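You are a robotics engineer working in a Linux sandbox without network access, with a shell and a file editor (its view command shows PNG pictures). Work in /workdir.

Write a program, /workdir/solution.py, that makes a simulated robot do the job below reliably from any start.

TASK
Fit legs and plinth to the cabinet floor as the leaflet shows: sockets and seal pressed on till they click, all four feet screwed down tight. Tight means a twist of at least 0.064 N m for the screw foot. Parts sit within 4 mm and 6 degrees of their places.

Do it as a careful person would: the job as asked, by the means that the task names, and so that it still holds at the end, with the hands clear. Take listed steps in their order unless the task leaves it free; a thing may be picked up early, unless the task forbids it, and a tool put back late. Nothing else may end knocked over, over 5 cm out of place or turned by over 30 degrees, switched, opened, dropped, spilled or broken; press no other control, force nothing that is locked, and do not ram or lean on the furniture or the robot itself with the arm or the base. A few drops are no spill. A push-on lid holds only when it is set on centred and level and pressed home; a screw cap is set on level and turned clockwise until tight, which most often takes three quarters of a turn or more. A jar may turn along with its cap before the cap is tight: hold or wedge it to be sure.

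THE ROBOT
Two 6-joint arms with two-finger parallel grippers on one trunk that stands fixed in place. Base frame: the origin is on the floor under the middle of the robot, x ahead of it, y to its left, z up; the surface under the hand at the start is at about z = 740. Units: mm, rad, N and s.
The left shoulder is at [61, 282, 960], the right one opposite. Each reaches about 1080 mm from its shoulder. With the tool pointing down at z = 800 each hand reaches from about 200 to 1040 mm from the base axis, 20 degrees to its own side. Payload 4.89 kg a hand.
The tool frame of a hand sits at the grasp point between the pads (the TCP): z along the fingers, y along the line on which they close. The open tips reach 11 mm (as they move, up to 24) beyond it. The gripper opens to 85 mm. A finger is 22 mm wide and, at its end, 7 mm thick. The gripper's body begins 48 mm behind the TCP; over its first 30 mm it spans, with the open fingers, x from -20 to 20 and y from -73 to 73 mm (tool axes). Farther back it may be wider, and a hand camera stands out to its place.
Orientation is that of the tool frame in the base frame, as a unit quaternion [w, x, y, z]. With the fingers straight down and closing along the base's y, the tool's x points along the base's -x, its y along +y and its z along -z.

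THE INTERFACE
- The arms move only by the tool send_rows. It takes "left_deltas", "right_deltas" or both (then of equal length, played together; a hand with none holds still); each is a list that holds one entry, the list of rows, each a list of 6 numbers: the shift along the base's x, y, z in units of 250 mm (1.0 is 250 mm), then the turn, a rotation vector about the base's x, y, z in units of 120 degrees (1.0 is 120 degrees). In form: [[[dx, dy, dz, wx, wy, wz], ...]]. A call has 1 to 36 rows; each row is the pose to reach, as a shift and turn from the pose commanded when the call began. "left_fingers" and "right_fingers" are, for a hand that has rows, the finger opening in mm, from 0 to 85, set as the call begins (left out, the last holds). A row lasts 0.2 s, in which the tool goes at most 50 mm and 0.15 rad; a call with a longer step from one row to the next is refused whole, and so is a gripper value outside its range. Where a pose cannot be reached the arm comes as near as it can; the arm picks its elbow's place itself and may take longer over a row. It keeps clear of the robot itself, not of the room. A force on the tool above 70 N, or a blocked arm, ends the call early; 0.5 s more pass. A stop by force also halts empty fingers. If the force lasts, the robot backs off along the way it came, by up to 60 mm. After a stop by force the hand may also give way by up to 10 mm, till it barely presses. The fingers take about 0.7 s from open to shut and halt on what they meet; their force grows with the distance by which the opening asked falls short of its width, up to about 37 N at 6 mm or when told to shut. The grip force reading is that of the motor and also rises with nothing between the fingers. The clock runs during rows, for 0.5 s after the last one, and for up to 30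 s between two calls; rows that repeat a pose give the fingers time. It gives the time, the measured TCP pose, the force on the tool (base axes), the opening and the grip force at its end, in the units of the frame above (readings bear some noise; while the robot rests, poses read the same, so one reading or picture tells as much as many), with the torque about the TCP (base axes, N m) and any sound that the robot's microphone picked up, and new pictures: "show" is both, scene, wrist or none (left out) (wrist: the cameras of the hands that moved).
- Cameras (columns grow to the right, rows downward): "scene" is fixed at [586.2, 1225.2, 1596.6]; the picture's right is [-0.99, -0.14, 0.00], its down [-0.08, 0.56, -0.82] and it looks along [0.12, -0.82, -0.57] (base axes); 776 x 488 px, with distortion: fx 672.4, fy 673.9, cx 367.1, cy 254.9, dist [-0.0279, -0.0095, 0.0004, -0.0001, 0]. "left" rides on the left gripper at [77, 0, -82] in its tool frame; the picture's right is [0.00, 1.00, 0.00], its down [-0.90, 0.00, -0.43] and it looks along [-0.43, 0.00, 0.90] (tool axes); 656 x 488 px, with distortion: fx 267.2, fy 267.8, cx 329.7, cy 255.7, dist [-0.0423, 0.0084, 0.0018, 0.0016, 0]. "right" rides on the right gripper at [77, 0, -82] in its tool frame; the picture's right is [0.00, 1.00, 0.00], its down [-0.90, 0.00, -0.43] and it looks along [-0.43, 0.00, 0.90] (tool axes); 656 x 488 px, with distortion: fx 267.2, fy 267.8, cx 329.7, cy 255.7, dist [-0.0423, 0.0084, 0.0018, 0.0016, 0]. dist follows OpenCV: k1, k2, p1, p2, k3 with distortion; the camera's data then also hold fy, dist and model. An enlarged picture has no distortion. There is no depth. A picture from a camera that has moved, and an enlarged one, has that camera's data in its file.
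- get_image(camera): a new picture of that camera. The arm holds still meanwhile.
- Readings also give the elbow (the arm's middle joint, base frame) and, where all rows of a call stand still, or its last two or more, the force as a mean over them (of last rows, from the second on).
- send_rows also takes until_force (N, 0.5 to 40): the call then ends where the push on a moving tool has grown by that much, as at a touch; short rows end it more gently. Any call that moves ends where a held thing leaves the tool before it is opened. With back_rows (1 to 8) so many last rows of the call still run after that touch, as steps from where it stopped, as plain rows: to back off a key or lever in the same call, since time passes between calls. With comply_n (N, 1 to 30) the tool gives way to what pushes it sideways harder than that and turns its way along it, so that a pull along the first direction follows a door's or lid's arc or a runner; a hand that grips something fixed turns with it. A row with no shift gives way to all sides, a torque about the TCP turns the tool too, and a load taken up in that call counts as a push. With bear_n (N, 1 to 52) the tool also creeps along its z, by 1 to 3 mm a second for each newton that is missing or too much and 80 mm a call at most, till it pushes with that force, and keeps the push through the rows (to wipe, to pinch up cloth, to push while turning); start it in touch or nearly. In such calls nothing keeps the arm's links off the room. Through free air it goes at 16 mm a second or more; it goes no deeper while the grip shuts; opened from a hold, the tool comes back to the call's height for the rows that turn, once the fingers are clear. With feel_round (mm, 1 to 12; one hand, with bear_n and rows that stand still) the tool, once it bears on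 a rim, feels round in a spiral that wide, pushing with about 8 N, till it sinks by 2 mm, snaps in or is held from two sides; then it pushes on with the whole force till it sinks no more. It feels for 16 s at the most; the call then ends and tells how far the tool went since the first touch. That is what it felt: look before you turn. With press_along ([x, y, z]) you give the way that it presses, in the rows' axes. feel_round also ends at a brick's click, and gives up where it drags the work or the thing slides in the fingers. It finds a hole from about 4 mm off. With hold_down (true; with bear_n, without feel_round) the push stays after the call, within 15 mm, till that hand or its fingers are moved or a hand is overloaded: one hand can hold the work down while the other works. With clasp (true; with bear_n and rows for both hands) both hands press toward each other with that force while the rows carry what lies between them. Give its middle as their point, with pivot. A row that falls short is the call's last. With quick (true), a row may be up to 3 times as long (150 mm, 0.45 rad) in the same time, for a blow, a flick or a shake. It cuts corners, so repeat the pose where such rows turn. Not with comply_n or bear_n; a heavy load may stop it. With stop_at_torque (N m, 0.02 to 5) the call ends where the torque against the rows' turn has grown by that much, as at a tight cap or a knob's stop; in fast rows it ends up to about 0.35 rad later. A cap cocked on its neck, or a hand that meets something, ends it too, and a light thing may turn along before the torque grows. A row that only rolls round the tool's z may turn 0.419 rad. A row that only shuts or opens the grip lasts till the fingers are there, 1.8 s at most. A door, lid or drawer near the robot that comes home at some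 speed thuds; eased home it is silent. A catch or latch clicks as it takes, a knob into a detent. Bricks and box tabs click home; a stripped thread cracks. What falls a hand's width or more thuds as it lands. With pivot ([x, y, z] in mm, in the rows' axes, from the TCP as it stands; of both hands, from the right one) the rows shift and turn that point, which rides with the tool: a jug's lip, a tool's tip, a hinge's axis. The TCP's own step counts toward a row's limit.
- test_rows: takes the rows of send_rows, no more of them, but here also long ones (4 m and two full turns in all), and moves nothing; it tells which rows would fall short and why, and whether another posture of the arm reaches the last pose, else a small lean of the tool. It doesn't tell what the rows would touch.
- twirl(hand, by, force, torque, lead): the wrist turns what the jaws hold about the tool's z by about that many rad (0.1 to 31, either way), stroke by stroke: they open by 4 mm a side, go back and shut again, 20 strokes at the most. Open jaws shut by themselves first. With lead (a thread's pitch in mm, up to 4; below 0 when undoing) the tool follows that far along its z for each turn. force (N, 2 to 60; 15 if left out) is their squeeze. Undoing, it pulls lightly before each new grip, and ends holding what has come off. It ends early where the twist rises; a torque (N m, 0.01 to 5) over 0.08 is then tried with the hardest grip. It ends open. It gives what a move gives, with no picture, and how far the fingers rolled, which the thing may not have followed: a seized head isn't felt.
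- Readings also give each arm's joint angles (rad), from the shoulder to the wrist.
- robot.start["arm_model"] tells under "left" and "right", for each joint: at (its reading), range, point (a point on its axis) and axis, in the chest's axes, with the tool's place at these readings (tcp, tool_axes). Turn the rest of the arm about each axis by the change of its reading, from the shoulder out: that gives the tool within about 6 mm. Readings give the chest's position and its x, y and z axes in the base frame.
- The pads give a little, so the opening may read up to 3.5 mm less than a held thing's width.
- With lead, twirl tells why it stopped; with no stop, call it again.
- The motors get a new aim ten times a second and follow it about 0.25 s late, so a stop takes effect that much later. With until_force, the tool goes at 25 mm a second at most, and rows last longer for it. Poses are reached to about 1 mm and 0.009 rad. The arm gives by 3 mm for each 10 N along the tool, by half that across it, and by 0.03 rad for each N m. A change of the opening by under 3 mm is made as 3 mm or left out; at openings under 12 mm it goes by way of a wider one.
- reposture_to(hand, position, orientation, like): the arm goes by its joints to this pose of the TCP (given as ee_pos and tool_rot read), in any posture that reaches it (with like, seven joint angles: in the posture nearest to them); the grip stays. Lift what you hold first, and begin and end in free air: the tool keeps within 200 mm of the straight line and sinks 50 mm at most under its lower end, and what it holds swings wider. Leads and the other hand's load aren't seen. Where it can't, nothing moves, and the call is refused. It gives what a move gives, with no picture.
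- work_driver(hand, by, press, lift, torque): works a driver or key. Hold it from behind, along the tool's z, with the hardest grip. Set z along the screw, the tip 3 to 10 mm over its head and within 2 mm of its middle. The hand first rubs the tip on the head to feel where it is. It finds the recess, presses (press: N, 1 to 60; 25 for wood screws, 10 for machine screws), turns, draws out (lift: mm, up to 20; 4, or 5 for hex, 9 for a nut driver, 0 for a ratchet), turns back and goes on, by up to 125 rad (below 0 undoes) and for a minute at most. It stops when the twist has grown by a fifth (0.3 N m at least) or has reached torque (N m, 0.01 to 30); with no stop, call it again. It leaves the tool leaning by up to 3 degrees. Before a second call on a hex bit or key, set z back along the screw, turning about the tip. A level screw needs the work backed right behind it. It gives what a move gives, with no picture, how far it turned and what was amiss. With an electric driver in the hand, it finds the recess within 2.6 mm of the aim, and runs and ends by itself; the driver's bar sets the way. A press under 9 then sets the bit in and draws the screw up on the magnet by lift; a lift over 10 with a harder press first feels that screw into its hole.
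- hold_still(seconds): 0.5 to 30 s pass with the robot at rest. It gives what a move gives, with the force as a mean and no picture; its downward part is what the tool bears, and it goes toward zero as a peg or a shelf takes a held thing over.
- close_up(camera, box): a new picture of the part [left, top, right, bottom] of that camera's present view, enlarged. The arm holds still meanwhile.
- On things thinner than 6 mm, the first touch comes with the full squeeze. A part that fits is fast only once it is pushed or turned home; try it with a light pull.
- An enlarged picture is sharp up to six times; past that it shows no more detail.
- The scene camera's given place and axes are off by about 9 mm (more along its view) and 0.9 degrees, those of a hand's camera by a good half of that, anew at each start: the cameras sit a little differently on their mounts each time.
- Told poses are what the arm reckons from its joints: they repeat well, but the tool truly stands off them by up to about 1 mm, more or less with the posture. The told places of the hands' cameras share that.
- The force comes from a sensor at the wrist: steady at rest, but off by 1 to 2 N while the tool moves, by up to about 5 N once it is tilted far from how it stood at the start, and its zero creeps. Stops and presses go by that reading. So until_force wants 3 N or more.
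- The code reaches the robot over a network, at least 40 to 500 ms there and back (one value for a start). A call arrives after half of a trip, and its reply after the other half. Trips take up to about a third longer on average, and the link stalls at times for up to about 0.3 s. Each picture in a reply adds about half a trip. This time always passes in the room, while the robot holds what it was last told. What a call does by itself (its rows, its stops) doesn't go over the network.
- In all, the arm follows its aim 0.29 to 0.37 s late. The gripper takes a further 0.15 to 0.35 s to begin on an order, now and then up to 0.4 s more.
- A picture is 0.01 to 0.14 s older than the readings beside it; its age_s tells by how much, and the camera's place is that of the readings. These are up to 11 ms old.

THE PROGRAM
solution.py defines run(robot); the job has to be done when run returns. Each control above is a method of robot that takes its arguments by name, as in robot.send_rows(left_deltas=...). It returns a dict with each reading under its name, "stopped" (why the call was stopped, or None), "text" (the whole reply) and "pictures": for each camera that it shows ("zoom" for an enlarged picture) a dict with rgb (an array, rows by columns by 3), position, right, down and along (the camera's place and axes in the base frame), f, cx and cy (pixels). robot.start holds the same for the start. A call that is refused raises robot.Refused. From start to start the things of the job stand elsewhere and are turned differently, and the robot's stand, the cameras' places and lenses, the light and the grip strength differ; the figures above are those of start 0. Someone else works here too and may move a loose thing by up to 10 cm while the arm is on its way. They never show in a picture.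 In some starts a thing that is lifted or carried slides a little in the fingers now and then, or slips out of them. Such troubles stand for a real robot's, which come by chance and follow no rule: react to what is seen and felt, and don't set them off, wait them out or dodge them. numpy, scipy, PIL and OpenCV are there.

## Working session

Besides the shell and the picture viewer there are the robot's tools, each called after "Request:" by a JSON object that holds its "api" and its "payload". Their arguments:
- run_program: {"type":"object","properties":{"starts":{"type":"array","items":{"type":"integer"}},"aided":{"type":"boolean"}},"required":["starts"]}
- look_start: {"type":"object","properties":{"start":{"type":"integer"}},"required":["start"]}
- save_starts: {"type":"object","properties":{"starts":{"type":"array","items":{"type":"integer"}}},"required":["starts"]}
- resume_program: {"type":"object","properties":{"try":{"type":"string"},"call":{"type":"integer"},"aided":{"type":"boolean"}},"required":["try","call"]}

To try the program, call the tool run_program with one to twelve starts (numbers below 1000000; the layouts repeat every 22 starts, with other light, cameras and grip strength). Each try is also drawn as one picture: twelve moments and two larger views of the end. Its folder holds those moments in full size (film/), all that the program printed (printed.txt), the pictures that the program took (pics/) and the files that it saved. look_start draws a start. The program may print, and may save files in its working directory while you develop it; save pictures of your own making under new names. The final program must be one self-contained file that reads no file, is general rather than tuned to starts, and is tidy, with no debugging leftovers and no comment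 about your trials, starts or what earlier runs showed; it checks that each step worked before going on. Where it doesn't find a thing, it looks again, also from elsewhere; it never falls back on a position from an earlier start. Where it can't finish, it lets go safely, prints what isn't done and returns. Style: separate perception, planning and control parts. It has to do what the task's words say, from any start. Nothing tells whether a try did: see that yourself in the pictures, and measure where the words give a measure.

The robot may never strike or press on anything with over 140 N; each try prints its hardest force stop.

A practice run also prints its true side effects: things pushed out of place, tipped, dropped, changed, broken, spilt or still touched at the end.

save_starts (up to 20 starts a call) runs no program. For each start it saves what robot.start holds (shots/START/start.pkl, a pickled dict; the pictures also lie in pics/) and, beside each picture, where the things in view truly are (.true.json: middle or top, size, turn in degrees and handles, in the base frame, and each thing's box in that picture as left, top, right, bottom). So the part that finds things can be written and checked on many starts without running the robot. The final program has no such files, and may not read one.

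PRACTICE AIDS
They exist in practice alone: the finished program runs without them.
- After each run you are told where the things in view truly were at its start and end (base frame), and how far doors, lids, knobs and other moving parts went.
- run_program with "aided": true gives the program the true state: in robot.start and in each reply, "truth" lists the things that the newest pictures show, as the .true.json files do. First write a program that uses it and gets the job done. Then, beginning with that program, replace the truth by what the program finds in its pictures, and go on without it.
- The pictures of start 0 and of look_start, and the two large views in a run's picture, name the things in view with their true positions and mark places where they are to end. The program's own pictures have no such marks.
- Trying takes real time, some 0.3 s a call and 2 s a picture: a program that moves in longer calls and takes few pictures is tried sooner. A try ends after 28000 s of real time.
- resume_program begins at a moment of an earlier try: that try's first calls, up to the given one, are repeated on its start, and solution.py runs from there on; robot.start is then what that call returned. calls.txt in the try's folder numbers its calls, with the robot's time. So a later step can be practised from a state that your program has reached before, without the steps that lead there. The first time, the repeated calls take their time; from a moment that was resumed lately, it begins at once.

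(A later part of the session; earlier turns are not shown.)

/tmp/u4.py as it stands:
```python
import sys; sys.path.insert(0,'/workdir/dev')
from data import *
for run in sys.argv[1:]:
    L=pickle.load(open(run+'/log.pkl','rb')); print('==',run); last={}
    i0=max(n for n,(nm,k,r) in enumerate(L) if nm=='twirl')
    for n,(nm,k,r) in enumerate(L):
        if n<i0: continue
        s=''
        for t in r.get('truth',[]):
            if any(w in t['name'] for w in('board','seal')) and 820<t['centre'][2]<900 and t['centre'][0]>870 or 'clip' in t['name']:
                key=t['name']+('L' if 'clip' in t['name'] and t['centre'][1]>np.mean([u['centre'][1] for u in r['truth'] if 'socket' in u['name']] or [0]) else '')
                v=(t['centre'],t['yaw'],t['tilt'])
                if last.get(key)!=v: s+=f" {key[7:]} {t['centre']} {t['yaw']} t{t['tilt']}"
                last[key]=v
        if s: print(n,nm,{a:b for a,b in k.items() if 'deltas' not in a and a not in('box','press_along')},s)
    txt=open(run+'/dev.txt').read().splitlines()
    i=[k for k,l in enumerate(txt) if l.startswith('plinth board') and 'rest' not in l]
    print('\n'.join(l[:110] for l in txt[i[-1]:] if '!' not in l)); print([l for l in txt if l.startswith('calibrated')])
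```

```bash
cd /workdir && for s in 48 52 53 54 55 56 59 61 65 69 70 72; do echo "== $s"; grep -E "gauge|adjust|moved|TROUBLE|examine|search|survey" runs/019_start$s/dev.txt | cut -c1-220; done
```

```text
== 48
  gauge plinth clip q 0.68/373 d[-0.2 -0.1  0. ] r[ 0.1  0.5 -1.1]
  gauge plinth clip q 0.66/371 d[-0.1  0.1 -0.1] r[0.  0.6 0.7]
  examine q 0.65/1259 d[ 0.7 -0.4 -0.3] r[-0.1 -0.2 -0.1]
  gauge plinth board q 0.66/1246 d[ 0.3 -0.1 -0. ] r[ 0.  -0.2 -0. ]
  gauge plinth clip q 0.66/317 d[-0.2 -0.3 -0. ] r[-0.   0.8 -2.3]
  gauge plinth clip q 0.64/329 d[-0.2  0.2 -0. ] r[0.  0.9 0. ]
  examine q 0.71/815 d[ 0.4 -0.3  0.1] r[-2.4  0.1 -0.1]
  gauge plinth board q 0.58/875 d[-0.5 -1.4  0.1] r[ 0.  -0.1  0. ]
  gauge plinth clip q 0.66/317 d[-0.3 -0.5 -0. ] r[-0.1  1.1 -2.8]
  gauge plinth clip q 0.64/328 d[-0.6  0.1  0.1] r[-0.   1.4  0.5]
== 52
  examine q 0.73/1236 d[-0.1 -0.1  0.7] r[-0.   0.1 -0. ]
  gauge plinth clip q 0.63/370 d[-0.2 -0.6  0.2] r[ 0.   0.4 -1.8]
  gauge plinth clip q 0.65/367 d[-0.2  0.   0.3] r[-0.1  0.5 -0.1]
  examine q 0.76/797 d[-0.5  0.3 -0.2] r[0.3 0.1 0.4]
  gauge plinth board q 0.68/1296 d[-0.4 -0.4  0.3] r[-0.  -0.3  0.1]
  gauge plinth clip q 0.63/329 d[-0.2 -0.9  0.2] r[-0.   0.6 -3. ]
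  gauge plinth clip q 0.64/308 d[-0.5  0.2  0.4] r[-0.2  1.1  0.6]
  examine q 0.76/850 d[-0.5  0.5 -0. ] r[ 1.7 -0.1  0.4]
  gauge plinth board q 0.57/948 d[-0.3 -0.4  0.4] r[-0.1 -0.3  0.1]
  gauge plinth clip q 0.66/329 d[-0.3 -0.9  0.3] r[-0.   0.8 -3.2]
  gauge plinth clip q 0.66/306 d[-0.3  0.1  0.4] r[-0.2  1.1  0.3]
== 53
  gauge plinth clip q 0.73/357 d[-0.1  0.2  0.2] r[ 0.   0.4 -0.6]
  gauge plinth clip q 0.65/375 d[-0.   0.6  0.4] r[-0.1  0.4  0.6]
  examine q 0.68/1257 d[-0.   0.2  0.1] r[-0.1 -0.   0. ]
  gauge plinth board q 0.71/1199 d[ 1.9  1.3 -0.1] r[ 0.1 -1.6  0.1]
  gauge plinth clip q 0.71/312 d[0.9 0.1 0.2] r[-0.1  0.2  1.3]
  gauge plinth clip q 0.64/336 d[0.6 0.6 0.6] r[-0.1  0.7  0.7]
  adjust plinth board right tilt 40 d[-1.9 -1.3  0. ] r[ 0.   0.  -0.1]
  moved [-0.1  1.   1.8]
  gauge plinth board q 0.69/1188 d[ 0.8 -0.1  0.1] r[ 0.  -0.4 -0. ]
  gauge plinth clip q 0.70/304 d[ 0.2 -0.1  0.2] r[-0.2  0.3 -0.2]
  gauge plinth clip q 0.63/332 d[0.2 0.4 0.6] r[-0.   0.7 -0.1]
  examine q 0.90/818 d[ 0.2  0.3 -0.3] r[1.4 0.1 0. ]
  gauge plinth board q 0.60/843 d[1.2 1.  0.1] r[ 0.1 -0.3  0.1]
  gauge plinth clip q 0.71/306 d[0.3 0.  0.2] r[-0.2  0.1  0. ]
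  gauge plinth clip q 0.63/332 d[0.1 0.5 0.6] r[-0.   0.8  0.1]
== 54
  examine q 0.69/1262 d[ 1.1 -0.   0.4] r[-0.1 -0.1 -0.1]
  gauge plinth clip q 0.67/380 d[-0.2  0.5  0.3] r[-0.   0.1  1.3]
  gauge plinth clip q 0.69/376 d[-0.3 -0.2  0.2] r[-0.   0.5 -1.3]
  examine q 0.74/1134 d[-0.3  0.6 -2.2] r[-0.4  0.   0.7]
  gauge plinth board q 0.68/1303 d[0.8 1.1 0.1] r[ 0.1 -0.1 -0.5]
  gauge plinth clip q 0.64/315 d[0.8 0.4 0.5] r[-0.   0.5  2.4]
  gauge plinth clip q 0.68/332 d[-0.2 -0.1  0.4] r[-0.1  0.5 -1.7]
  examine q 0.76/850 d[ 0.6 -0.  -0.6] r[ 2.9 -0.1  0.4]
  gauge plinth board q 0.59/966 d[1.1 1.6 0.1] r[ 0.1 -0.6 -0.5]
  gauge plinth clip q 0.64/319 d[0.7 0.3 0.5] r[0.  0.7 1.8]
  gauge plinth clip q 0.68/330 d[-0.2  0.   0.4] r[-0.   0.4 -1.7]
== 55
  survey ['leg tube']
TROUBLE the leg tube is not where it was thought to be 680.8
  search [865. 483. 755.] ['leg tube']
  gauge plinth clip q 0.63/371 d[-0.6  0.6  0.3] r[0.  0.6 2.9]
  gauge plinth clip q 0.61/393 d[-0.3  0.1  0.1] r[ 0.   0.4 -0.1]
  examine q 0.63/1259 d[ 0.3 -0.3 -0.3] r[-0.  0.  0.]
  gauge plinth board q 0.62/1235 d[-1.1  1.6  0.1] r[ 0.  -0.6  0.3]
  gauge plinth clip q 0.63/326 d[-0.8  1.5  0.3] r[0.  0.9 6.9]
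  gauge plinth clip q 0.62/327 d[-0.3 -0.7  0.1] r[ 0.   0.3 -3.8]
  adjust plinth clip left tilt 40 d[ 0.9 -1.5  0. ] r[-0.  -0.  -6.9]
  moved [-3.1  0.9  0.4]
  gauge plinth board q 0.62/1245 d[-0.3  1.1 -0.1] r[-0.  -0.6  0.2]
  gauge plinth clip q 0.63/341 d[-0.7 -0.8  0.7] r[-0.   0.5 -3.8]
  gauge plinth clip q 0.62/328 d[-0.3 -0.8  0. ] r[-0.   0.6 -3.9]
  examine q 0.79/822 d[ 0.1 -0.6 -0. ] r[-0.7  0.1 -0.1]
  gauge plinth board q 0.49/893 d[ 0.2  2.6 -0. ] r[ 0.  -0.3  0.2]
  gauge plinth clip q 0.62/346 d[-0.6 -0.4  0.7] r[-0.1  0.5 -2. ]
  gauge plinth clip q 0.62/330 d[-0.2 -0.6  0. ] r[-0.1  0.5 -2.6]
  adjust plinth seal right tilt 20 d[ 0.1 -2.6  0. ] r[ 0.   0.  -0.2]
  moved [-0.4  0.2  0.9]
  gauge plinth board q 0.48/880 d[-0.5  0.2  0.2] r[ 0.  -0.  -0.1]
  gauge plinth clip q 0.63/332 d[-0.8 -0.4  0.7] r[-0.2  0.6 -2.6]
  gauge plinth clip q 0.62/324 d[-0.3 -1.1  0. ] r[-0.1  0.4 -4.9]
  adjust plinth clip right tilt 40 d[0.4 1.1 0. ] r[-0.   0.   4.8]
  moved [ 0.1 -1.8  2.9]
  gauge plinth board q 0.49/890 d[-0.6  2.1  0.3] r[ 0.1 -0.  -0.1]
  gauge plinth clip q 0.65/345 d[-0.8 -0.5  0.7] r[-0.3  0.6 -2.3]
  gauge plinth clip q 0.62/319 d[-0.7  1.3  0.7] r[-0.1 -0.   2.3]
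== 56
  gauge plinth clip q 0.68/376 d[-0.3  0.3 -0. ] r[-0.   0.4 -0.5]
  gauge plinth clip q 0.72/330 d[-0.   0.5 -0.1] r[-0.1  0.   2.4]
  examine q 0.71/1256 d[ 0.2 -0.   0. ] r[ 0.  -0.1 -0. ]
  gauge plinth board q 0.69/1311 d[ 2.2  0.7 -0.1] r[ 0.1 -0.8 -0. ]
  gauge plinth clip q 0.63/318 d[ 1.  -0.2  0.1] r[-0.   0.5 -0.4]
  gauge plinth clip q 0.69/329 d[ 0.8 -0.2  0. ] r[-0.1 -0.   2.3]
  adjust plinth board left tilt 20 d[-2.3 -0.7  0. ] r[-0.  0.  0.]
  moved [2.6 0.1 0.2]
  gauge plinth board q 0.68/1273 d[-0.9 -0.2  0.6] r[ 0.  -0.   0.1]
  gauge plinth clip q 0.64/316 d[-0.4 -0.3  0.3] r[ 0.   0.8 -1.3]
  gauge plinth clip q 0.68/324 d[-0.  -0.3  0.4] r[-0.1  0.2  0.8]
  examine q 0.76/850 d[ 0.3  1.2 -0.6] r[ 2.9 -0.1  0.4]
  gauge plinth board q 0.59/939 d[-0.3 -0.3  0.6] r[-0.1 -0.1  0.1]
  gauge plinth clip q 0.65/315 d[-0.5 -0.3  0.5] r[ 0.   1.  -1.2]
  gauge plinth clip q 0.69/325 d[-0.2 -0.2  0.6] r[-0.1  0.5  0.9]
== 59
TROUBLE there is no free way for the left arm 633.0
  gauge plinth clip q 0.68/371 d[-0.2  0.3  0.3] r[-0.   0.4 -0.4]
  gauge plinth clip q 0.66/372 d[-0.   0.6  0.3] r[-0.   0.6  2.7]
  examine q 0.72/1270 d[ 0.7 -0.   0.2] r[ 0.  -0.1 -0.1]
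  gauge plinth board q 0.68/1255 d[1.  0.2 0. ] r[ 0.  -0.2  0.3]
  gauge plinth clip q 0.66/321 d[0.4 0.2 0.3] r[-0.2  0.4 -0.4]
  gauge plinth clip q 0.66/327 d[-0.2  0.4  0.3] r[-0.1  0.8  1.8]
  examine q 0.89/817 d[ 0.6 -0.1  0.3] r[ 0.2  0.  -0.1]
  gauge plinth board q 0.59/897 d[ 1.4 -1.5  0.1] r[-0.1 -0.5  0.2]
  gauge plinth clip q 0.66/325 d[0.5 0.2 0.3] r[-0.3  0.5  0.3]
  gauge plinth clip q 0.64/347 d[-0.3 -1.5  0.2] r[-0.1  1.  -6.3]
  adjust plinth clip right tilt 40 d[0.3 1.6 0. ] r[ 0.  -0.   6.3]
TROUBLE the hand did not get hold of the plinth clip 1846.7
  search [856.  68. 813.] ['plinth clip']
  gauge plinth board q 0.60/901 d[ 1.3 -1.6  0.1] r[-0.1 -0.5  0.2]
  gauge plinth clip q 0.65/324 d[0.5 0.2 0.4] r[-0.4  0.7  0.5]
  gauge plinth clip q 0.65/340 d[-0.1 -1.5  0.1] r[-0.   0.5 -6. ]
  adjust plinth clip left tilt 40 d[0.1 1.5 0. ] r[0. 0. 6.]
  moved [-0.8 -0.3  1. ]
  gauge plinth board q 0.61/903 d[ 1.3 -1.5  0.1] r[-0.1 -0.5  0.2]
  gauge plinth clip q 0.66/324 d[0.5 0.2 0.3] r[-0.5  0.6  0.5]
  gauge plinth clip q 0.62/334 d[ 0.5 -0.5 -0.1] r[-0.   0.6 -0.5]
== 61
  gauge plinth clip q 0.70/334 d[-0.4  0.   0.1] r[ 0.1  0.5 -0.4]
  gauge plinth clip q 0.69/380 d[0.1 0.2 0.1] r[-0.1  0.2  0.5]
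  examine q 0.77/1269 d[-0.4 -0.1 -0. ] r[-0.1  0.1  0.1]
  gauge plinth board q 0.64/1310 d[ 1.6  1.  -0. ] r[-0.  -2.2 -0.1]
  gauge plinth clip q 0.59/326 d[ 0.6 -0.3  0.4] r[ 0.1  0.7 -0.5]
  gauge plinth clip q 0.59/322 d[ 0.7 -0.5  0.3] r[-0.   0.3  0.4]
  examine q 0.72/838 d[-0.  -1.3 -0.4] r[-3.  -0.1 -0.3]
  gauge plinth board q 0.50/964 d[1.8 1.1 0. ] r[ 0.  -1.8 -0.3]
  gauge plinth clip q 0.60/328 d[ 0.7 -0.3  0.3] r[ 0.1  0.6 -0.3]
  gauge plinth clip q 0.61/318 d[ 1.  -0.4  0.5] r[-0.   0.8 -0.3]
== 65
  gauge plinth clip q 0.64/356 d[-0.3 -0.6  0.2] r[ 0.   0.5 -2.2]
  gauge plinth clip q 0.65/388 d[-0.1 -0.3  0.1] r[-0.1  0.5 -0. ]
  examine q 0.75/1270 d[ 0.2 -0.1 -0.2] r[-0.  -0.1  0. ]
  gauge plinth board q 0.71/1309 d[-0.1  0.   0.2] r[-0.2 -3.8  0.1]
  gauge plinth clip q 0.62/323 d[ 1.  -0.9  1. ] r[ 0.1  2.2 -2.2]
  gauge plinth clip q 0.63/313 d[ 0.1 -0.5  0.7] r[-0.1  1.6 -1.4]
  examine q 0.78/850 d[-0.6 -2.1 -0.2] r[ 0.1  0.1 -0.2]
  gauge plinth board q 0.60/963 d[ 0.5 -1.4  0.3] r[-0.2 -2.2  0.3]
  gauge plinth clip q 0.67/324 d[ 0.6 -0.9  0.9] r[ 0.1  1.7 -3.8]
  gauge plinth clip q 0.65/309 d[-0.6 -0.3  0.7] r[-0.1  1.1  0.1]
  adjust plinth clip right tilt 60 d[-0.5  0.9  0. ] r[-0.  -0.   3.8]
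  moved [-0.3  2.1  0.5]
  gauge plinth board q 0.64/961 d[ 1.6 -1.3  0.3] r[-0.2 -0.6  0.1]
  gauge plinth clip q 0.68/337 d[0.8 0.2 0.9] r[ 0.1 -0.3  1.8]
  gauge plinth clip q 0.66/310 d[ 0.4 -0.2  0.7] r[-0.   0.6 -0.3]
== 69
TROUBLE the hand did not get hold of the screw foot 1078.8
  search [ 786. -138.  768.] ['screw foot']
  gauge plinth clip q 0.68/354 d[-0.1 -0.1  0.1] r[-0.1  0.3 -1. ]
  gauge plinth clip q 0.68/389 d[ 0.1  0.  -0.1] r[-0.1  0.2 -0.2]
  examine q 0.75/1267 d[ 0.  -0.2 -0.2] r[-0.  -0.1  0. ]
  gauge plinth board q 0.71/1309 d[ 0.9 -1.2 -0.1] r[-0.1 -3.4 -0.1]
  gauge plinth clip q 0.64/334 d[ 0.7 -0.4  0.2] r[-0.1  0.8 -1.7]
  gauge plinth clip q 0.63/322 d[ 0.8 -0.7  0.3] r[-0.1  0.8 -1.8]
  examine q 0.79/850 d[-0.3 -0.7 -0.8] r[ 2.1 -0.2 -0. ]
  gauge plinth board q 0.57/955 d[ 0.9 -2.9  0.1] r[-0.3 -2.7 -0.2]
  gauge plinth clip q 0.63/335 d[ 0.6 -0.3  0.4] r[-0.1  1.1 -1.9]
  gauge plinth clip q 0.64/321 d[ 0.6 -1.   0.7] r[-0.1  0.9 -2. ]
  adjust plinth seal left tilt 10 d[1.7 2.7 0. ] r[-0.  -0.   0.3]
  moved [-2.2 -3.9  0. ]
  gauge plinth board q 0.61/1001 d[ 1.7 -0.7  0.2] r[-0.1 -2.1  0. ]
  gauge plinth clip q 0.67/332 d[1.1 0.3 0.7] r[-0.1  1.5  1.6]
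  gauge plinth clip q 0.67/325 d[0.7 0.7 0.7] r[-0.1  0.9  3.2]
== 70
  gauge plinth clip q 0.69/373 d[-0.3  0.1  0.3] r[ 0.   0.3 -0.6]
  gauge plinth clip q 0.67/374 d[-0.4  0.2  0.3] r[-0.   0.4 -0.6]
  examine q 0.72/1260 d[ 0.3 -0.1  0. ] r[ 0.  -0.1 -0.1]
  gauge plinth board q 0.72/1301 d[0.1 1.  0.4] r[-0.1 -0.3  0.3]
  gauge plinth clip q 0.67/312 d[-0.3  0.3  0.5] r[ 0.1  0.2 -0.1]
  gauge plinth clip q 0.68/330 d[-0.3  0.1  0.4] r[-0.1  0.5 -0.7]
  examine q 0.90/894 d[ 0.3  0.  -0. ] r[ 1.5  0.1 -0.1]
  gauge plinth board q 0.64/951 d[-0.3  1.8  0.5] r[-0.2 -0.1  0.1]
  gauge plinth clip q 0.67/308 d[-0.3  0.4  0.7] r[0.1 0.1 0.6]
  gauge plinth clip q 0.67/330 d[-0.3  0.   0.5] r[-0.1  0.5 -1.1]
== 72
  examine q 0.61/1247 d[ 0.4 -0.1  0.1] r[-0.  -0.1 -0.1]
  gauge plinth clip q 0.65/382 d[-0.2 -1.4  0.3] r[-0.   0.5 -3. ]
  gauge plinth clip q 0.71/387 d[-0.2 -0.3  0.4] r[ 0.   0.3 -2.1]
  examine q 0.73/1171 d[-0.3 -1.1 -1.7] r[0.1 0.4 0.2]
  gauge plinth board q 0.67/1309 d[ 0.4 -1.5  0.4] r[-0.  -0.2 -0.3]
  gauge plinth clip q 0.62/320 d[-0.1 -1.4  0.5] r[-0.1  1.1 -3. ]
  gauge plinth clip q 0.65/334 d[-0.1 -0.5  0.7] r[ 0.1  0.3 -3. ]
  examine q 0.75/844 d[-0.6 -1.5 -0.7] r[-0.1 -0.1  0. ]
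  gauge plinth board q 0.56/979 d[ 1.  -2.5  0.5] r[-0.1 -0.6 -0.3]
  gauge plinth clip q 0.63/322 d[ 0.3 -1.4  0.5] r[-0.1  1.  -3.4]
  gauge plinth clip q 0.65/339 d[-0.4 -0.6  0.7] r[ 0.1  0.7 -3.6]
  adjust plinth seal left tilt 50 d[-0.4  2.5  0. ] r[-0.   0.   0.3]
  moved [-1.8 -1.4  0.3]
  gauge plinth board q 0.55/967 d[0.9 0.7 0.6] r[-0.  -0.5  0.2]
  gauge plinth clip q 0.64/326 d[ 0.2 -1.1  0.6] r[-0.1  1.1 -3. ]
  gauge plinth clip q 0.66/336 d[ 0.  -0.4  0.7] r[ 0.1  0.8 -2.4]
```

```bash
cd /workdir && python3 /tmp/u4.py runs/019_start55 | cut -c1-200; ls runs/019_start55/film; head -c 600 runs/019_start55/calls.txt
```

```text
== runs/019_start55
566 twirl {'hand': 'left', 'by': 6.3, 'force': 25, 'torque': 0.25, 'lead': 3.0}  clip [851.0, -131.0, 812.0] -90.0 t0 clipL [851.0, 70.0, 812.0] -88.0 t0
600 send_rows {'until_force': 10}  board [909.0, -109.0, 856.0] -90.0 t0
602 send_rows {'until_force': 10}  board [889.0, -30.0, 856.0] -90.0 t1
604 send_rows {'until_force': 10}  board [889.0, -31.0, 847.0] -90.0 t1
605 send_rows {}  board [889.0, -30.0, 848.0] -90.0 t1
607 send_rows {'until_force': 4}  clipL [851.0, 70.0, 812.0] -87.0 t0 board [889.0, -30.0, 828.0] -90.0 t1
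608 send_rows {'right_fingers': 34.0}  board [889.0, -29.0, 827.0] -90.0 t0
628 send_rows {'until_force': 10}  clipL [852.0, 69.0, 812.0] -94.0 t0 board [890.0, -30.0, 828.0] -90.0 t0
629 send_rows {}  board [890.0, -30.0, 827.0] -90.0 t0
630 send_rows {'left_fingers': 60.0}  clipL [851.0, 69.0, 812.0] -93.0 t0
662 send_rows {'until_force': 10}  seal [903.0, -27.0, 897.0] 90.0 t0
663 send_rows {}  seal [904.0, -28.0, 898.0] 90.0 t1
665 send_rows {'until_force': 4}  seal [904.0, -27.0, 882.0] 90.0 t0
667 send_rows {'bear_n': 24.5}  board [890.0, -30.0, 828.0] -90.0 t0 seal [904.0, -29.0, 881.0] 90.0 t0
670 send_rows {}  board [890.0, -29.0, 828.0] -90.0 t0
671 send_rows {}  clipL [851.0, 69.0, 812.0] -92.0 t0
672 send_rows {}  clipL [851.0, 69.0, 812.0] -91.0 t0 board [890.0, -28.0, 828.0] -90.0 t0 seal [904.0, -28.0, 881.0] 90.0 t0
673 send_rows {}  board [890.0, -28.0, 827.0] -90.0 t0
693 send_rows {'right_fingers': 0.0}  board [889.0, -28.0, 827.0] -90.0 t1 seal [903.0, -28.0, 881.0] 90.0 t1
694 send_rows {'until_force': 10}  clipL [851.0, 69.0, 812.0] -92.0 t0 board [889.0, -31.0, 827.0] -90.0 t0 seal [903.0, -31.0, 881.0] 90.0 t0
713 send_rows {'right_fingers': 0.0}  clip [850.0, -129.0, 812.0] -89.0 t0
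714 send_rows {'until_force': 10}  clip [851.0, -128.0, 812.0] -85.0 t0 board [889.0, -29.0, 827.0] -90.0 t0 seal [903.0, -29.0, 881.0] 90.0 t0
716 send_rows {'right_fingers': 60.0}  clip [851.0, -128.0, 812.0] -84.0 t0
plinth board 0 [1865 s]: right from [ 794. -432.  812.] tilt 20 cost 2.1 
  base q 0.73/1693 d[-2.3  0.8 -0.5] r[ 0.1 -0.  -0.3]
  gauge plinth clip q 0.63/371 d[-0.6  0.6  0.3] r[0.  0.6 2.9]
  gauge plinth clip q 0.61/393 d[-0.3  0.1  0.1] r[ 0.   0.4 -0.1]
  examine q 0.63/1259 d[ 0.3 -0.3 -0.3] r[-0.  0.  0.]
  inspect q 0.74/239 d[ 0.3 -0.6  0.6] r[ 0.2 -0.2 -0. ]
  at grasp [-0.1  0.4  0.2]
  lifted 16.0 [-0.5  0.  -4. ]
  in hand q 0.85/185 d[ 0.2 -0.4 -0.2] r[-0.7  0.3 -0.3]
  in hand q 0.82/180 d[ 1.   0.9 -0.1] r[-0.1  0.4  0.1]
  touch h 0.8 [0.9 0.1] [-0.6 -0.6  1.8]
  inspect q 0.67/296 d[-1.7  0.6 -0.9] r[-0.2  0.3  0. ]
  off seat d[-1.1  1.2  0.3] r[0.5 0.5 0.2]
plinth seal 0 [1969 s]: right from [ 794. -383.  765.] tilt 30 cost 2.8 
  base q 0.71/1690 d[-0.  -0.  -0.2] r[0.  0.1 0. ]
  gauge plinth board q 0.62/1235 d[-1.1  1.6  0.1] r[ 0.  -0.6  0.3]
  gauge plinth clip q 0.63/326 d[-0.8  1.5  0.3] r[0.  0.9 6.9]
  gauge plinth clip q 0.62/327 d[-0.3 -0.7  0.1] r[ 0.   0.3 -3.8]
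  adjust plinth clip left tilt 40 d[ 0.9 -1.5  0. ] r[-0.  -0.  -6.9]
  inspect q 0.76/108 d[ 0.3 -1.1  0.5] r[ 0.  -0.5  0.3]
  at grasp [-0.4 -0.3 -0.7]
  moved [-3.1  0.9  0.4]
  base q 0.72/1686 d[-0.2  0.2 -0.1] r[ 0.  0. -0.]
  gauge plinth board q 0.62/1245 d[-0.3  1.1 -0.1] r[-0.  -0.6  0.2]
  gauge plinth clip q 0.63/341 d[-0.7 -0.8  0.7] r[-0.   0.5 -3.8]
  gauge plinth clip q 0.62/328 d[-0.3 -0.8  0. ] r[-0.   0.6 -3.9]
  examine q 0.79/822 d[ 0.1 -0.6 -0. ] r[-0.7  0.1 -0.1]
  inspect q 0.87/238 d[-0.1  0.5  0.9] r[ 1.6  0.2 -0. ]
  at grasp [ 0.2  0.2 -0.2]
  lifted 23.2 [-1.   0.1  0.4]
  in hand q 0.83/101 d[0.3 1.2 0.6] r[ 0.  -0.4  0. ]
  in hand q 0.88/105 d[-0.1 -0.5 -0.2] r[-0.1 -0.2 -0.1]
  host q 0.73/202 d[-0.2 -0.   0.5] r[ 0.1  0.1 -0. ]
  touch h 2.7 [0. 0.] [-0.8  0.4  1.1]
    16 N h 2.5 [-1.3  1.  12.1]
    24 N h 1.3 [-3.  -0.6 21.5]
  press h 1.3 [ 0.7 -1.7] [-3.  -0.6 21.5]
  unloaded h 1.4 [ 0.1 -1.1] [ 0.4 -1.4  2.7]
  off seat d[-0.1 -0.1  0. ] r[ 0. -0. -0.]
  base q 0.73/1688 d[ 0.  0. -0.] r[-0.  0.  0.]
  gauge plinth board q 0.49/893 d[ 0.2  2.6 -0. ] r[ 0.  -0.3  0.2]
  gauge plinth clip q 0.62/346 d[-0.6 -0.4  0.7] r[-0.1  0.5 -2. ]
  gauge plinth clip q 0.62/330 d[-0.2 -0.6  0. ] r[-0.1  0.5 -2.6]
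  adjust plinth seal right tilt 20 d[ 0.1 -2.6  0. ] r[ 0.   0.  -0.2]
  inspect q 0.84/268 d[-0.8 -0.7  2.3] r[-0.1  1.8 -0. ]
  at grasp [-0.1  0.2  0.3]
  moved [-0.4  0.2  0.9]
  base q 0.72/1688 d[ 0.   0.1 -0.1] r[ 0.  0. -0.]
  gauge plinth board q 0.48/880 d[-0.5  0.2  0.2] r[ 0.  -0.  -0.1]
  gauge plinth clip q 0.63/332 d[-0.8 -0.4  0.7] r[-0.2  0.6 -2.6]
  gauge plinth clip q 0.62/324 d[-0.3 -1.1  0. ] r[-0.1  0.4 -4.9]
  adjust plinth clip right tilt 40 d[0.4 1.1 0. ] r[-0.   0.   4.8]
  inspect q 0.76/107 d[-0.1  0.4  0.9] r[ 0.1 -0.3 -0.4]
  at grasp [ 0.1 -0.  -0.6]
  moved [ 0.1 -1.8  2.9]
  base q 0.71/1683 d[-0.   0.2  0.3] r[-0.  0.  0.]
  gauge plinth board q 0.49/890 d[-0.6  2.1  0.3] r[ 0.1 -0.  -0.1]
  gauge plinth clip q 0.65/345 d[-0.8 -0.5  0.7] r[-0.3  0.6 -2.3]
  gauge plinth clip q 0.62/319 d[-0.7  1.3  0.7] r[-0.1 -0.   2.3]
['calibrated right 5 [  6.97  -4.38 -19.13] [793.95 -28.46 769.08]', 'calibrated left 5 [-3.49 -2.23 -4.82] [794.84 -30.09 769.14]']
00_0s.png
01_40s.png
02_126s.png
03_188s.png
04_324s.png
05_459s.png
06_725s.png
07_1020s.png
08_1306s.png
09_1560s.png
10_1950s.png
11_2259s.png
1 3.8 s send_rows
2 7.1 s send_rows
3 7.6 s get_image
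4 10.2 s send_rows
5 10.6 s get_image
6 13.6 s send_rows
7 14.0 s get_image
8 17.0 s send_rows
9 17.5 s get_image
10 20.5 s send_rows
11 20.9 s get_image
12 24.7 s send_rows
13 25.1 s get_image
14 27.9 s send_rows
15 28.4 s get_image
16 31.2 s send_rows
17 31.7 s get_image
18 34.3 s send_rows
19 34.8 s get_image
20 37.2 s send_rows
21 37.7 s get_image
22 40.5 s send_rows
23 40.9 s get_image
24 44.2 s send_rows
25 44.6 s get_image
26 48.9 s send_rows
27 54.4 s send_rows
28 54.9 s get_image
29 57.5 s send_rows
30 57.9 s get_image
31 60.6 s se
```

```bash
cd /workdir && cat src/a_geometry.py
```

```text
"""Fit the legs and the plinth to a cabinet floor, in the order of the leaflet.

The file has five parts: geometry (shapes of the kit and of the robot), perception (finding
things in pictures), planning (grasps, regrasps and paths), control (moving the arms) and the
job itself. Lengths are in mm, and a pose is a 4 x 4 matrix.
"""
import collections
import contextlib
import functools
import itertools
from dataclasses import dataclass

import cv2
import numpy as np
from scipy import ndimage, optimize
from scipy.spatial.transform import Rotation

# ======================================================================================
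# Geometry
# ======================================================================================

inv = np.linalg.inv
norm = np.linalg.norm
UP = np.array([0.0, 0.0, 1.0])


def shift(x=0.0, y=0.0, z=0.0):
    pose = np.eye(4)
    pose[:3, 3] = x, y, z
    return pose


def spin(rotvec):
    pose = np.eye(4)
    pose[:3, :3] = Rotation.from_rotvec(rotvec).as_matrix()
    return pose


def turn(axis, degrees):
    return spin(np.radians(degrees) * np.eye(3)["xyz".index(axis)])


def apply(pose, points):
    """Points (M, 3) carried by one pose, or by each of a stack of poses."""
    return points @ np.swapaxes(pose[..., :3, :3], -1, -2) + pose[..., None, :3, 3]


def nudge(pose, twist, about):
    """The pose shifted by twist[:3] and turned by twist[3:] about a point."""
    return shift(*(about + twist[:3])) @ spin(twist[3:]) @ shift(*-about) @ pose


def turn_between(a, b):
    """Rotation vector, in base axes, that takes the axes of pose a to those of pose b."""
    return Rotation.from_matrix(b[:3, :3] @ a[:3, :3].T).as_rotvec()


def blend(a, b, share):
    pose = spin(share * turn_between(a, b)) @ a
    pose[:3, 3] = a[:3, 3] + share * (b[:3, 3] - a[:3, 3])
    return pose


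def heading(pose):
    return np.degrees(np.arctan2(pose[1, 0], pose[0, 0]))


def lean(pose):
    return np.degrees(np.arccos(np.clip(pose[..., 2, 2], -1, 1)))


def grid(*axes):
    return np.stack(np.meshgrid(*axes, indexing="ij"), -1).reshape(-1, len(axes))


def spaced(low, high, step):
    return np.linspace(low, high, int(np.ceil(abs(high - low) / step)) + 1)


def circle(radius, step):
    angles = spaced(0, 2 * np.pi, min(step / radius, 0.8))[:-1]
    return np.c_[np.cos(angles), np.sin(angles), np.zeros(len(angles))]


class Solids:
    """A set of boxes and round rods, each with a frame of its own."""

    def __init__(self, frames=(), halves=(), rounds=()):
        self.frames = np.reshape(frames, (-1, 4, 4)).astype(float)
        self.halves = np.reshape(halves, (-1, 3)).astype(float)
        self.rounds = np.array(rounds, bool)

    def __add__(self, other):
        return Solids(np.concatenate([self.frames, other.frames]),
                      np.concatenate([self.halves, other.halves]),
                      np.concatenate([self.rounds, other.rounds]))

    def __iter__(self):
        return zip(self.frames, self.halves, self.rounds)

    def moved(self, pose):
        return Solids(pose @ self.frames, self.halves, self.rounds)

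    def grown(self, by):
        return Solids(self.frames, np.maximum(self.halves + by, 0.01), self.rounds)

    def local(self, points):
        return (points - self.frames[:, None, :3, 3]) @ self.frames[:, :3, :3]

    def distances(self, points):
        """Signed distance of each point (columns) from each solid (rows)."""
        p = np.abs(self.local(points))
        p[self.rounds, :, 0] = np.hypot(p[self.rounds, :, 0], p[self.rounds, :, 1])
        p[self.rounds, :, 1] = -1e6
        p -= self.halves[:, None]
        return norm(np.maximum(p, 0), axis=2) + np.minimum(p.max(2), 0)

    def distance(self, points):
        return self.distances(points).min(0, initial=1e3)

    def only(self, keep):
        return Solids(self.frames[keep], self.halves[keep], self.rounds[keep])

    def near(self, point, reach):
        return self.only(self.distances(point[None])[:, 0] < reach)

    def hide(self, points, eye):
        """Which of the points these solids hide from the eye."""
        start = self.local(points)
        way = self.local(eye[None]) - start
        way[np.abs(way) < 1e-9] = 1e-9
        a, b = (-self.halves[:, None] - start) / way, (self.halves[:, None] - start) / way
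        enter, leave = np.minimum(a, b), np.maximum(a, b)
        s, w = start[self.rounds, :, :2], way[self.rounds, :, :2]
        square = (w * w).sum(2)
        middle = -(s * w).sum(2) / square
        chord = middle ** 2 - ((s * s).sum(2) - self.halves[self.rounds, :1] ** 2) / square
        chord = np.sign(chord) * np.sqrt(np.abs(chord))
        enter[self.rounds, :, :2] = (middle - chord)[..., None]
        leave[self.rounds, :, :2] = (middle + chord)[..., None]
        return (np.maximum(enter.max(2), 0) < np.minimum(leave.min(2), 1)).any(0)

    def corners(self):
        """For each solid, points whose convex hull it is."""
        for frame, half, is_round in self:
            if is_round:
                ring = circle(1, 0.4)
                unit = np.r_[ring + UP, ring - UP]
            else:
                unit = grid((-1, 1), (-1, 1), (-1, 1))
            yield apply(frame, unit * half)

    def skin(self, step):
        """Points spread over the outer surface."""
        found = []
        for frame, half, is_round in self:
            if is_round:
                ring = circle(half[0], step) * half[0]
                points = np.concatenate([ring + UP * z for z in spaced(-half[2], half[2], step)]
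                                        + [np.array([UP, -UP]) * half[2]])
            else:
                points = grid(*(spaced(-h, h, step) for h in half))
                points = points[(np.abs(points) > half - 1e-6).any(1)]
            found.append(apply(frame, points))
        points = np.concatenate(found)
        return points[self.distance(points) > -0.5]


def box(x0, x1, y0, y1, z0, z1):
    low, high = np.array([x0, y0, z0]), np.array([x1, y1, z1])
    return Solids(shift(*(low + high) / 2), np.abs(high - low) / 2, [False])


def rod(radius, z0, z1, x=0.0, y=0.0):
    return Solids(shift(x, y, (z0 + z1) / 2), [radius, radius, (z1 - z0) / 2], [True])


def rod_between(a, b, radius):
    way = (b - a) / norm(b - a)
    frame = shift(*a)
    frame[:3, :3] = Rotation.align_vectors(way, UP)[0].as_matrix()
    return rod(radius, 0, norm(b - a)).moved(frame)


def joined(solids):
    return sum(solids, Solids())


def line_edge(a, b, step=3.0):
    """Edge samples are rows of a point and the direction of the edge there."""
    a, b = np.array(a, float), np.array(b, float)
    count = max(2, int(norm(b - a) / step))
    points = a + np.outer((np.arange(count) + 1) / (count + 1), b - a)
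    return np.c_[points, np.tile((b - a) / norm(b - a), (count, 1))]


def round_edge(radius, z, x=0.0, y=0.0, step=3.0):
    ring = circle(radius, step)
    return np.c_[ring * radius + (x, y, z), np.cross(UP, ring)]


def moved_edges(pose, edges):
    return np.c_[apply(pose, edges[:, :3]), edges[:, 3:] @ pose[:3, :3].T]


def square_edge(x0, x1, y0, y1, z, step=3.0):
    ends = [(x0, y0, z), (x1, y0, z), (x1, y1, z), (x0, y1, z)]
    return np.concatenate([line_edge(ends[i - 1], ends[i], step) for i in range(4)])


def box_edges(x0, x1, y0, y1, z0, z1, step=3.0):
    posts = [line_edge((x, y, z0), (x, y, z1), step) for x in (x0, x1) for y in (y0, y1)]
    return np.concatenate(posts + [square_edge(x0, x1, y0, y1, z, step) for z in (z0, z1)])


class Shape:
    """What a kind of thing looks like and what room it takes, in its own frame."""

    def __init__(self, name, tone, solids, edges, barrels=(), folds=1, bore=None, lookalikes=()):
        self.name, self.tone, self.solids = name, tone, solids
        self.edges = np.concatenate(edges)
        self.barrels = barrels        # (x, y, radius, z0, z1) of round walls seen in outline
        self.folds = folds            # turns about z that look the same; 0 if it is round
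        self.bore = bore or Solids()  # room inside the solids that is in fact empty
        corners = np.concatenate(list(solids.corners()))
        self.middle = (corners.min(0) + corners.max(0)) / 2
        self.radius = norm(corners - self.middle, axis=1).max()
        self.skin = solids.skin(max(7.0, self.radius / 12))
        self.round, self.long = folds not in (1, 2), self.radius > 100
        self.lookalikes = [shift(*self.middle) @ twist @ shift(*-self.middle)
                           for twist in lookalikes]

    def centre(self, pose):
        return apply(pose, self.middle[None])[..., 0, :]

    def differs(self, a, b):
        """How far two poses lie apart, in mm and degrees; the roll of a round thing is ignored."""
        if self.round:
            angle = lean(inv(a) @ b)
        else:
            angle = np.degrees(norm(turn_between(self.twin_near(a, b), b)))
        return norm(self.centre(a) - self.centre(b)), angle

    def twins(self):
        """The turns of the frame that leave the thing as it is."""
        count = self.folds or 12
        return np.array([turn("z", 360 * i / count) for i in range(count)])

    def twin_near(self, pose, other):
        return min(pose @ self.twins(), key=lambda twin: norm(turn_between(twin, other)))

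    def outline(self, eye):
        """All edge samples for an eye at this place, hidden ones included."""
        found = [self.edges]
        for x, y, radius, z0, z1 in self.barrels:
            away = np.hypot(eye[0] - x, eye[1] - y)
            if away > 1.2 * radius:
                toward, spread = np.arctan2(eye[1] - y, eye[0] - x), np.arccos(radius / away)
                for angle in (toward - spread, toward + spread):
                    at = x + radius * np.cos(angle), y + radius * np.sin(angle)
                    found.append(line_edge((*at, z0), (*at, z1), 2.0))
        return np.concatenate(found)


# The origin of a part is on its axis at its lower face, and z points up as the part is fitted.
SOCKET = Shape(
    "leg socket", "grey",
    box(-33, 33, -25, 25, 0, 5) + rod(22, 5, 29) + rod(21, 29, 30)
    + rod(4.7, -10, 0, x=-20) + rod(4.7, -10, 0, x=20),
    [box_edges(-32.7, 32.7, -24.7, 24.7, 0.3, 4.7), round_edge(21, 30),
     square_edge(-11.35, 11.35, -11.35, 11.35, 30, 1.5)],
    barrels=[(0, 0, 22, 5, 29)], folds=2,
    lookalikes=[turn("z", roll) for roll in range(30, 180, 30)])
TUBE = Shape(
    "leg tube", "grey", box(-11, 11, -11, 11, 0, 24) + rod(16, 24, 98) + rod(14, 98, 100),
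    [box_edges(-10.8, 10.8, -10.8, 10.8, 0.2, 24, 1.5), round_edge(16, 24), round_edge(14, 100)],
    barrels=[(0, 0, 16, 24, 78), (0, 0, 15.7, 78, 98)], folds=4,
    lookalikes=[turn("y", end) @ turn("z", roll) for end in (0, 180) for roll in range(0, 90, 18)]
    + [shift(z=-20), shift(z=20)])
CLIP = Shape(
    "plinth clip", "red",
    rod(21, 0, 14) + box(20, 47, -6.5, 6.5, 0, 8) + rod(4, 8, 19, x=40) + rod(1.5, 19, 24, x=40),
    [round_edge(radius, z) for radius in (16.5, 21) for z in (0, 14)]
    + [round_edge(1.5, 24, x=40), box_edges(20, 46.8, -6.3, 6.3, 0.2, 7.8, 2.0)],
    barrels=[(0, 0, 21, 0, 14), (40, 0, 4, 8, 19)], bore=rod(16.5, -20, 34),
    lookalikes=[shift(z=-10) @ turn("x", 180)])
FOOT = Shape(
    "screw foot", "grey", rod(20, 0, 24) + rod(26.8, 24, 34),
    [round_edge(20, 0), round_edge(26.8, 24), round_edge(26.8, 34)],
    barrels=[(0, 0, 20, 0, 24), (0, 0, 26.8, 24, 34)], folds=0, lookalikes=[turn("x", 180)])
BOARD = Shape(
    "plinth board", "blue",
    box(-150, 150, -8, 8, 0, 115)
    + joined(box(x - 13.5, x + 13.5, 8, 36, 40, 45) + box(x - 13.5, x + 13.5, 8, 11, 45, 64)
             for x in (-100, 100)),
    [box_edges(-149.8, 149.8, -7.8, 7.8, 0.2, 114.8, 6.0)]
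    + [line_edge((x, -7.8, 114.8), (x, 7.8, 114.8), 1.5) for x in (-149.8, 149.8)]
    + [edge for x in (-100, 100)
       for edge in (box_edges(x - 13.5, x + 13.5, 11, 36, 40, 45, 2.0),
                    square_edge(x - 6.75, x + 6.75, 21.25, 30.75, 45, 1.5),
                    box_edges(x - 13.5, x + 13.5, 8, 11, 45, 64))],
    lookalikes=[shift(y=-28) @ turn("z", 180), turn("y", 180), shift(y=-28) @ turn("x", 180)])
SEAL = Shape(
    "plinth seal", "white",
    box(-150, 150, -11.5, 11.5, 11, 14)
    + joined(box(-150, 150, 8.5 * side, 11.5 * side, 0, 11) for side in (-1, 1)),
    [square_edge(-149.8, 149.8, -11.3, 11.3, 13.8, 4.0)]
    + [line_edge((-150, y, 0), (150, y, 0), 4.0) for y in (-11.3, -8.6, 8.6, 11.3)]
    + [line_edge((x, -11.3, 13.8), (x, 11.3, 13.8), 1.5) for x in (-149.8, 149.8)]
    + [line_edge((x, y, 0), (x, y, 11), 2.0)
       for x in (-150, 150) for y in (-11.3, -8.6, 8.6, 11.3)],
    folds=2, lookalikes=[turn("x", roll) for roll in (90, 180, 270)])

# The floor's origin is the middle of its upper face, with x toward the yellow stripe.
LEGS = [(x, y) for x in (45, -85) for y in (-100, 100)]
HOLES = np.array([(x, y + side, 0.0) for x, y in LEGS for side in (-20, 20)])
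STRIPE = (103.5, 118.5)
FLOOR = Shape(
    "cabinet floor", "white", box(-130, 130, -150, 150, -18, 0),
    [square_edge(-130, 130, -150, 150, 0, 10.0)]
    + [line_edge((x, -150, 0), (x, 150, 0), 12.0) for x in STRIPE]
    + [round_edge(5, 0, x, y) for x, y, _ in HOLES])
LEAFLET = Shape(
    "leaflet", "white", box(0, 297, -210, 210, -130, 0).moved(turn("y", -60)),
    [moved_edges(turn("y", -60), square_edge(0, 297, -210, 210, 0, 10.0))])

# What stands fixed around the floor, in the floor's frame.
BENCH_Z, TRAY_Z = -30.0, -18.0
BENCH = box(-205, 495, -600, 600, -90, BENCH_Z)
TRAY = box(-165, 165, -445, 445, BENCH_Z, TRAY_Z)
FIXTURES = (
    joined(box(x - 4, x + 4, y - 28, y + 28, TRAY_Z, -6)
           for x in (-141, -109, -56, -24) for y in (300, 400))
    + joined(box(30, 150, *span, TRAY_Z, 5) for span in ((289, 303), (327, 383), (407, 421)))
    + joined(box(*span, 289, 421, TRAY_Z, 5) for span in ((30, 42), (66, 114), (138, 150)))
    + joined(box(x * 100, x * 141, y * 151, y * 161, TRAY_Z, -7)
             + box(x * 131, x * 141, y * 118, y * 161, TRAY_Z, -7)
             for x in (-1, 1) for y in (-1, 1))
    + joined(box(x * 115, x * 139, y - 5, y + 5, TRAY_Z, 12) for x in (-1, 1) for y in (-432, -404))
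    + box(-110, 110, -361, -349, TRAY_Z, 0))

# Where each part belongs, in the floor's frame.
SEATS = {
    SOCKET: [shift(x, y, 0) @ turn("z", 90) for x, y in LEGS],
    TUBE: [shift(x, y, 8) for x, y in LEGS],
    CLIP: [shift(x, y, 30) for x, y in LEGS[:2]],
    FOOT: [shift(x, y, 86) for x, y in LEGS],
    BOARD: [shift(111, 0, 0) @ turn("z", 90)],
    SEAL: [shift(111, 0, 104) @ turn("z", 90)],
}
BASE = Shape("floor with its sockets", "white",
             FLOOR.solids + joined(SOCKET.solids.moved(seat) for seat in SEATS[SOCKET]),
             [FLOOR.edges] + [moved_edges(seat, SOCKET.edges) for seat in SEATS[SOCKET]])


@dataclass
class Joint:
    """How a kind of part goes onto what carries it, its host."""
    entry: float    # height over its seat at which it meets the host
    home: float     # height under which it is surely in
    zone: Solids    # where it does so; the host's edges in there are the marks to aim by
    push: float     # N
    wiggle: float   # degrees by which it is turned to and fro if it catches
    slant: float    # degrees of slant of the hand that begin to matter
    releases: list  # where it may be let go, relative to its seat, each with a cost
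    snaps: bool = False


def rocked(degrees, y, z):
    return shift(0, y, z) @ turn("x", degrees) @ shift(0, -y, -z)


JOINTS = {
    SOCKET: Joint(10, -3, rod(30, -1, 1), 50, 4, 20, [(shift(), 0)], snaps=True),
    TUBE: Joint(22, 4, rod(25, 21, 23), 10, 7, 35, [(shift(), 0)]),
    CLIP: Joint(78, 4, rod(20, 77, 79), 8, 3, 30, [(shift(z=z), z / 7) for z in (0, 7, 14)]),
    FOOT: Joint(22, 4, rod(20, 21, 23), 6, 7, 25, [(shift(z=9), 0)]),
    BOARD: Joint(14, 7, rod(9, 37, 56, -100, 26) + rod(9, 37, 56, 100, 26), 8, 1.2, 50,
                 [(shift(), 0), (rocked(-4, 26, 42), 3)]),
    SEAL: Joint(11, -3, box(-150, 150, -9, 9, 10, 12), 50, 0.7, 40, [(shift(), 0)], snaps=True),
}

FINGERS_DOWN = turn("y", 180)
WIDE_OPEN = 85.0


def finger_reach(gap):
    """How far the finger tips reach beyond the TCP; the linkage swings them out as they shut."""
    return 24 - 57.15 * (0.995 - np.sqrt(1 - (gap / 114.3 - 0.1) ** 2))


def slanted_link(y0, z0, y1, z1, half_width, half_thickness):
    length = np.hypot(y1 - y0, z1 - z0)
    link = box(-half_width, half_width, -half_thickness, half_thickness, -5, length + 5)
    return link.moved(shift(0, y0, z0) @ spin([np.arctan2(y0 - y1, z1 - z0), 0, 0]))


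@functools.lru_cache(maxsize=None)
def finger_solids(gap):
    """Both fingers with their links, in the tool's frame."""
    tip, pad = finger_reach(gap), gap / 2
    elbow = np.interp(gap, (16, 50, 85), (58, 66, 64)), np.interp(gap, (16, 85), (-68, -86))
    finger = (box(-11, 11, pad, pad + 7, tip - 38, tip)
              + box(-11, 11, pad + 7, pad + 13, tip - 42, tip - 6)
              + box(-14, 14, pad + 2, pad + 33, tip - 57, tip - 40)
              + slanted_link(13, -77, pad + 8, tip - 45, 20, 6)
              + slanted_link(*elbow, pad + 27, tip - 52, 12, 7))
    return finger + finger.moved(turn("z", 180))


PALM = box(-20, 20, -42, 42, -103, -62) + box(-20, 20, -20, 20, -62, -46)
LENS = np.array([77.0, 0.0, -82.0])
HAND_BODY = (rod(39, -195, -103) + box(-56, -30, -16, 16, -120, -82)
             + box(-14, 14, -14, 14, -28, 0).moved(shift(*LENS) @ turn("y", -25.5))
             + box(38, 75, -8, 8, -127, -100))


@functools.lru_cache(maxsize=None)
def hand_solids(gap):
    return finger_solids(gap) + PALM + HAND_BODY


@functools.lru_cache(maxsize=None)
def hand_skin(gap):
    """Points on the hand, close together at the finger tips."""
    fingers = finger_solids(gap)
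    fine = fingers.skin(7.5)
    coarse = (fingers + PALM + HAND_BODY).skin(20.0)
    return np.r_[fine[fine[:, 2] > finger_reach(gap) - 24], coarse]


class Kinematics:
    """Closed-form kinematics of one arm, with the elbow up and the wrist as at the start."""

    FREE = [0, 1, 3, 4, 5, 6]

    def __init__(self, start, side):
        model = start["arm_model"][side]
        points = np.array(model["point"])[self.FREE]
        axes = np.array(model["axis"])[self.FREE]
        self.sign = 1.0 if side == "left" else -1.0
        self.base = points[0] + start["chest position"]
        self.limits = np.array(model["range"])[self.FREE]
        across = axes[1] / norm(axes[1])
        steps = np.diff(points, axis=0)
        self.upper, self.fore = norm(np.cross(steps[1:3], across), axis=1)
        self.offset = (points[4] - points[0]) @ across
        self.link = abs(steps[4] @ axes[4])
        self.tool = abs((np.array(model["tcp"]) - points[4]) @ axes[5])

    def solve(self, poses):
        """Joint angles for a stack of poses, and the room (mm) that is left to the arm's reach.

        The room is negative where a pose is out of reach or beyond a joint's range.
        """
        wrist = poses[..., :3, 3] - self.tool * poses[..., :3, 2] - self.base
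        radius = np.maximum(np.hypot(wrist[..., 0], wrist[..., 1]), abs(self.offset) + 1)
        head = np.arctan2(wrist[..., 1], wrist[..., 0]) - np.arcsin(self.offset / radius)
        cos, sin = np.cos(head)[..., None], np.sin(head)[..., None]
        ahead = cos * poses[..., 0, :3] + sin * poses[..., 1, :3]
        aside = cos * poses[..., 1, :3] - sin * poses[..., 0, :3]
        axes = np.stack([ahead, aside, poses[..., 2, :3]], -2)
        x, z = axes[..., 0], axes[..., 2]
        bend = np.arccos(np.clip(-self.sign * z[..., 1], -1, 1))
        pitch = np.arctan2(-z[..., 0], -z[..., 2])
        back = np.stack([-np.cos(pitch), 0 * pitch, np.sin(pitch)], -1)
        roll = np.arctan2((x * np.cross(z, back)).sum(-1), (x * back).sum(-1))
        out = np.sqrt(radius ** 2 - self.offset ** 2) + self.link * back[..., 0]
        high = wrist[..., 2] + self.link * back[..., 2]
        span = np.hypot(out, high)
        elbow = np.arccos(np.clip((span ** 2 - self.upper ** 2 - self.fore ** 2)
                                  / (2 * self.upper * self.fore), -1, 1))
        shoulder = np.arctan2(out, high) - np.arctan2(self.fore * np.sin(elbow),
                                                      self.upper + self.fore * np.cos(elbow))
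        joints = np.stack([-self.sign * head, shoulder, elbow, shoulder + elbow - pitch, bend,
                           -self.sign * roll], -1)
        spare = np.minimum(joints - self.limits[:, 0], self.limits[:, 1] - joints)
        allowed = ((np.delete(spare, 2, -1).min(-1) > 0.1) & (np.sin(bend) > 0.3)
                   & (joints[..., 3] > 0.45) & (elbow < 2.5))
        return joints, np.where(allowed, self.upper + self.fore - 0.3 - span, -1e3)

    def chain(self, joints):
        """The tool's pose, and the corners of the arm from the shoulder to the wrist."""
        q = joints
        frame = shift(*self.base) @ spin([0, 0, -self.sign * q[0]])
        frame = frame @ spin([0, q[1], 0])
        corners = [(frame @ (0, self.offset, 0, 1))[:3]]
        frame = frame @ shift(z=self.upper)
        corners += [(frame @ (0, self.offset, 0, 1))[:3], frame[:3, 3]]
        frame = frame @ spin([0, q[2], 0]) @ shift(z=self.fore)
        corners.append(frame[:3, 3])
        frame = frame @ shift(y=self.offset) @ spin([0, -q[3], 0])
        corners.append(frame[:3, 3])
        frame = frame @ shift(x=self.link) @ spin([self.sign * (q[4] - np.pi / 2), 0, 0])
        corners.append(frame[:3, 3])
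        tool = frame @ FINGERS_DOWN @ spin([0, 0, -self.sign * q[5]]) @ shift(z=self.tool)
        corners.append((tool @ (0, 0, -195, 1))[:3])
        return tool, np.array(corners)

    def balls(self, joints):
        """Centres and radii of balls that hold the arm, the hand apart."""
        _, corners = self.chain(joints)
        centres, radii = [], []
        for a, b, count, radius in zip(corners, corners[1:], (6, 3, 8, 3, 3, 2),
                                       (70, 70, 58, 56, 56, 56)):
            centres.append(np.linspace(a, b, count))
            radii += [radius] * count
        return np.concatenate(centres), np.array(radii, float)
```

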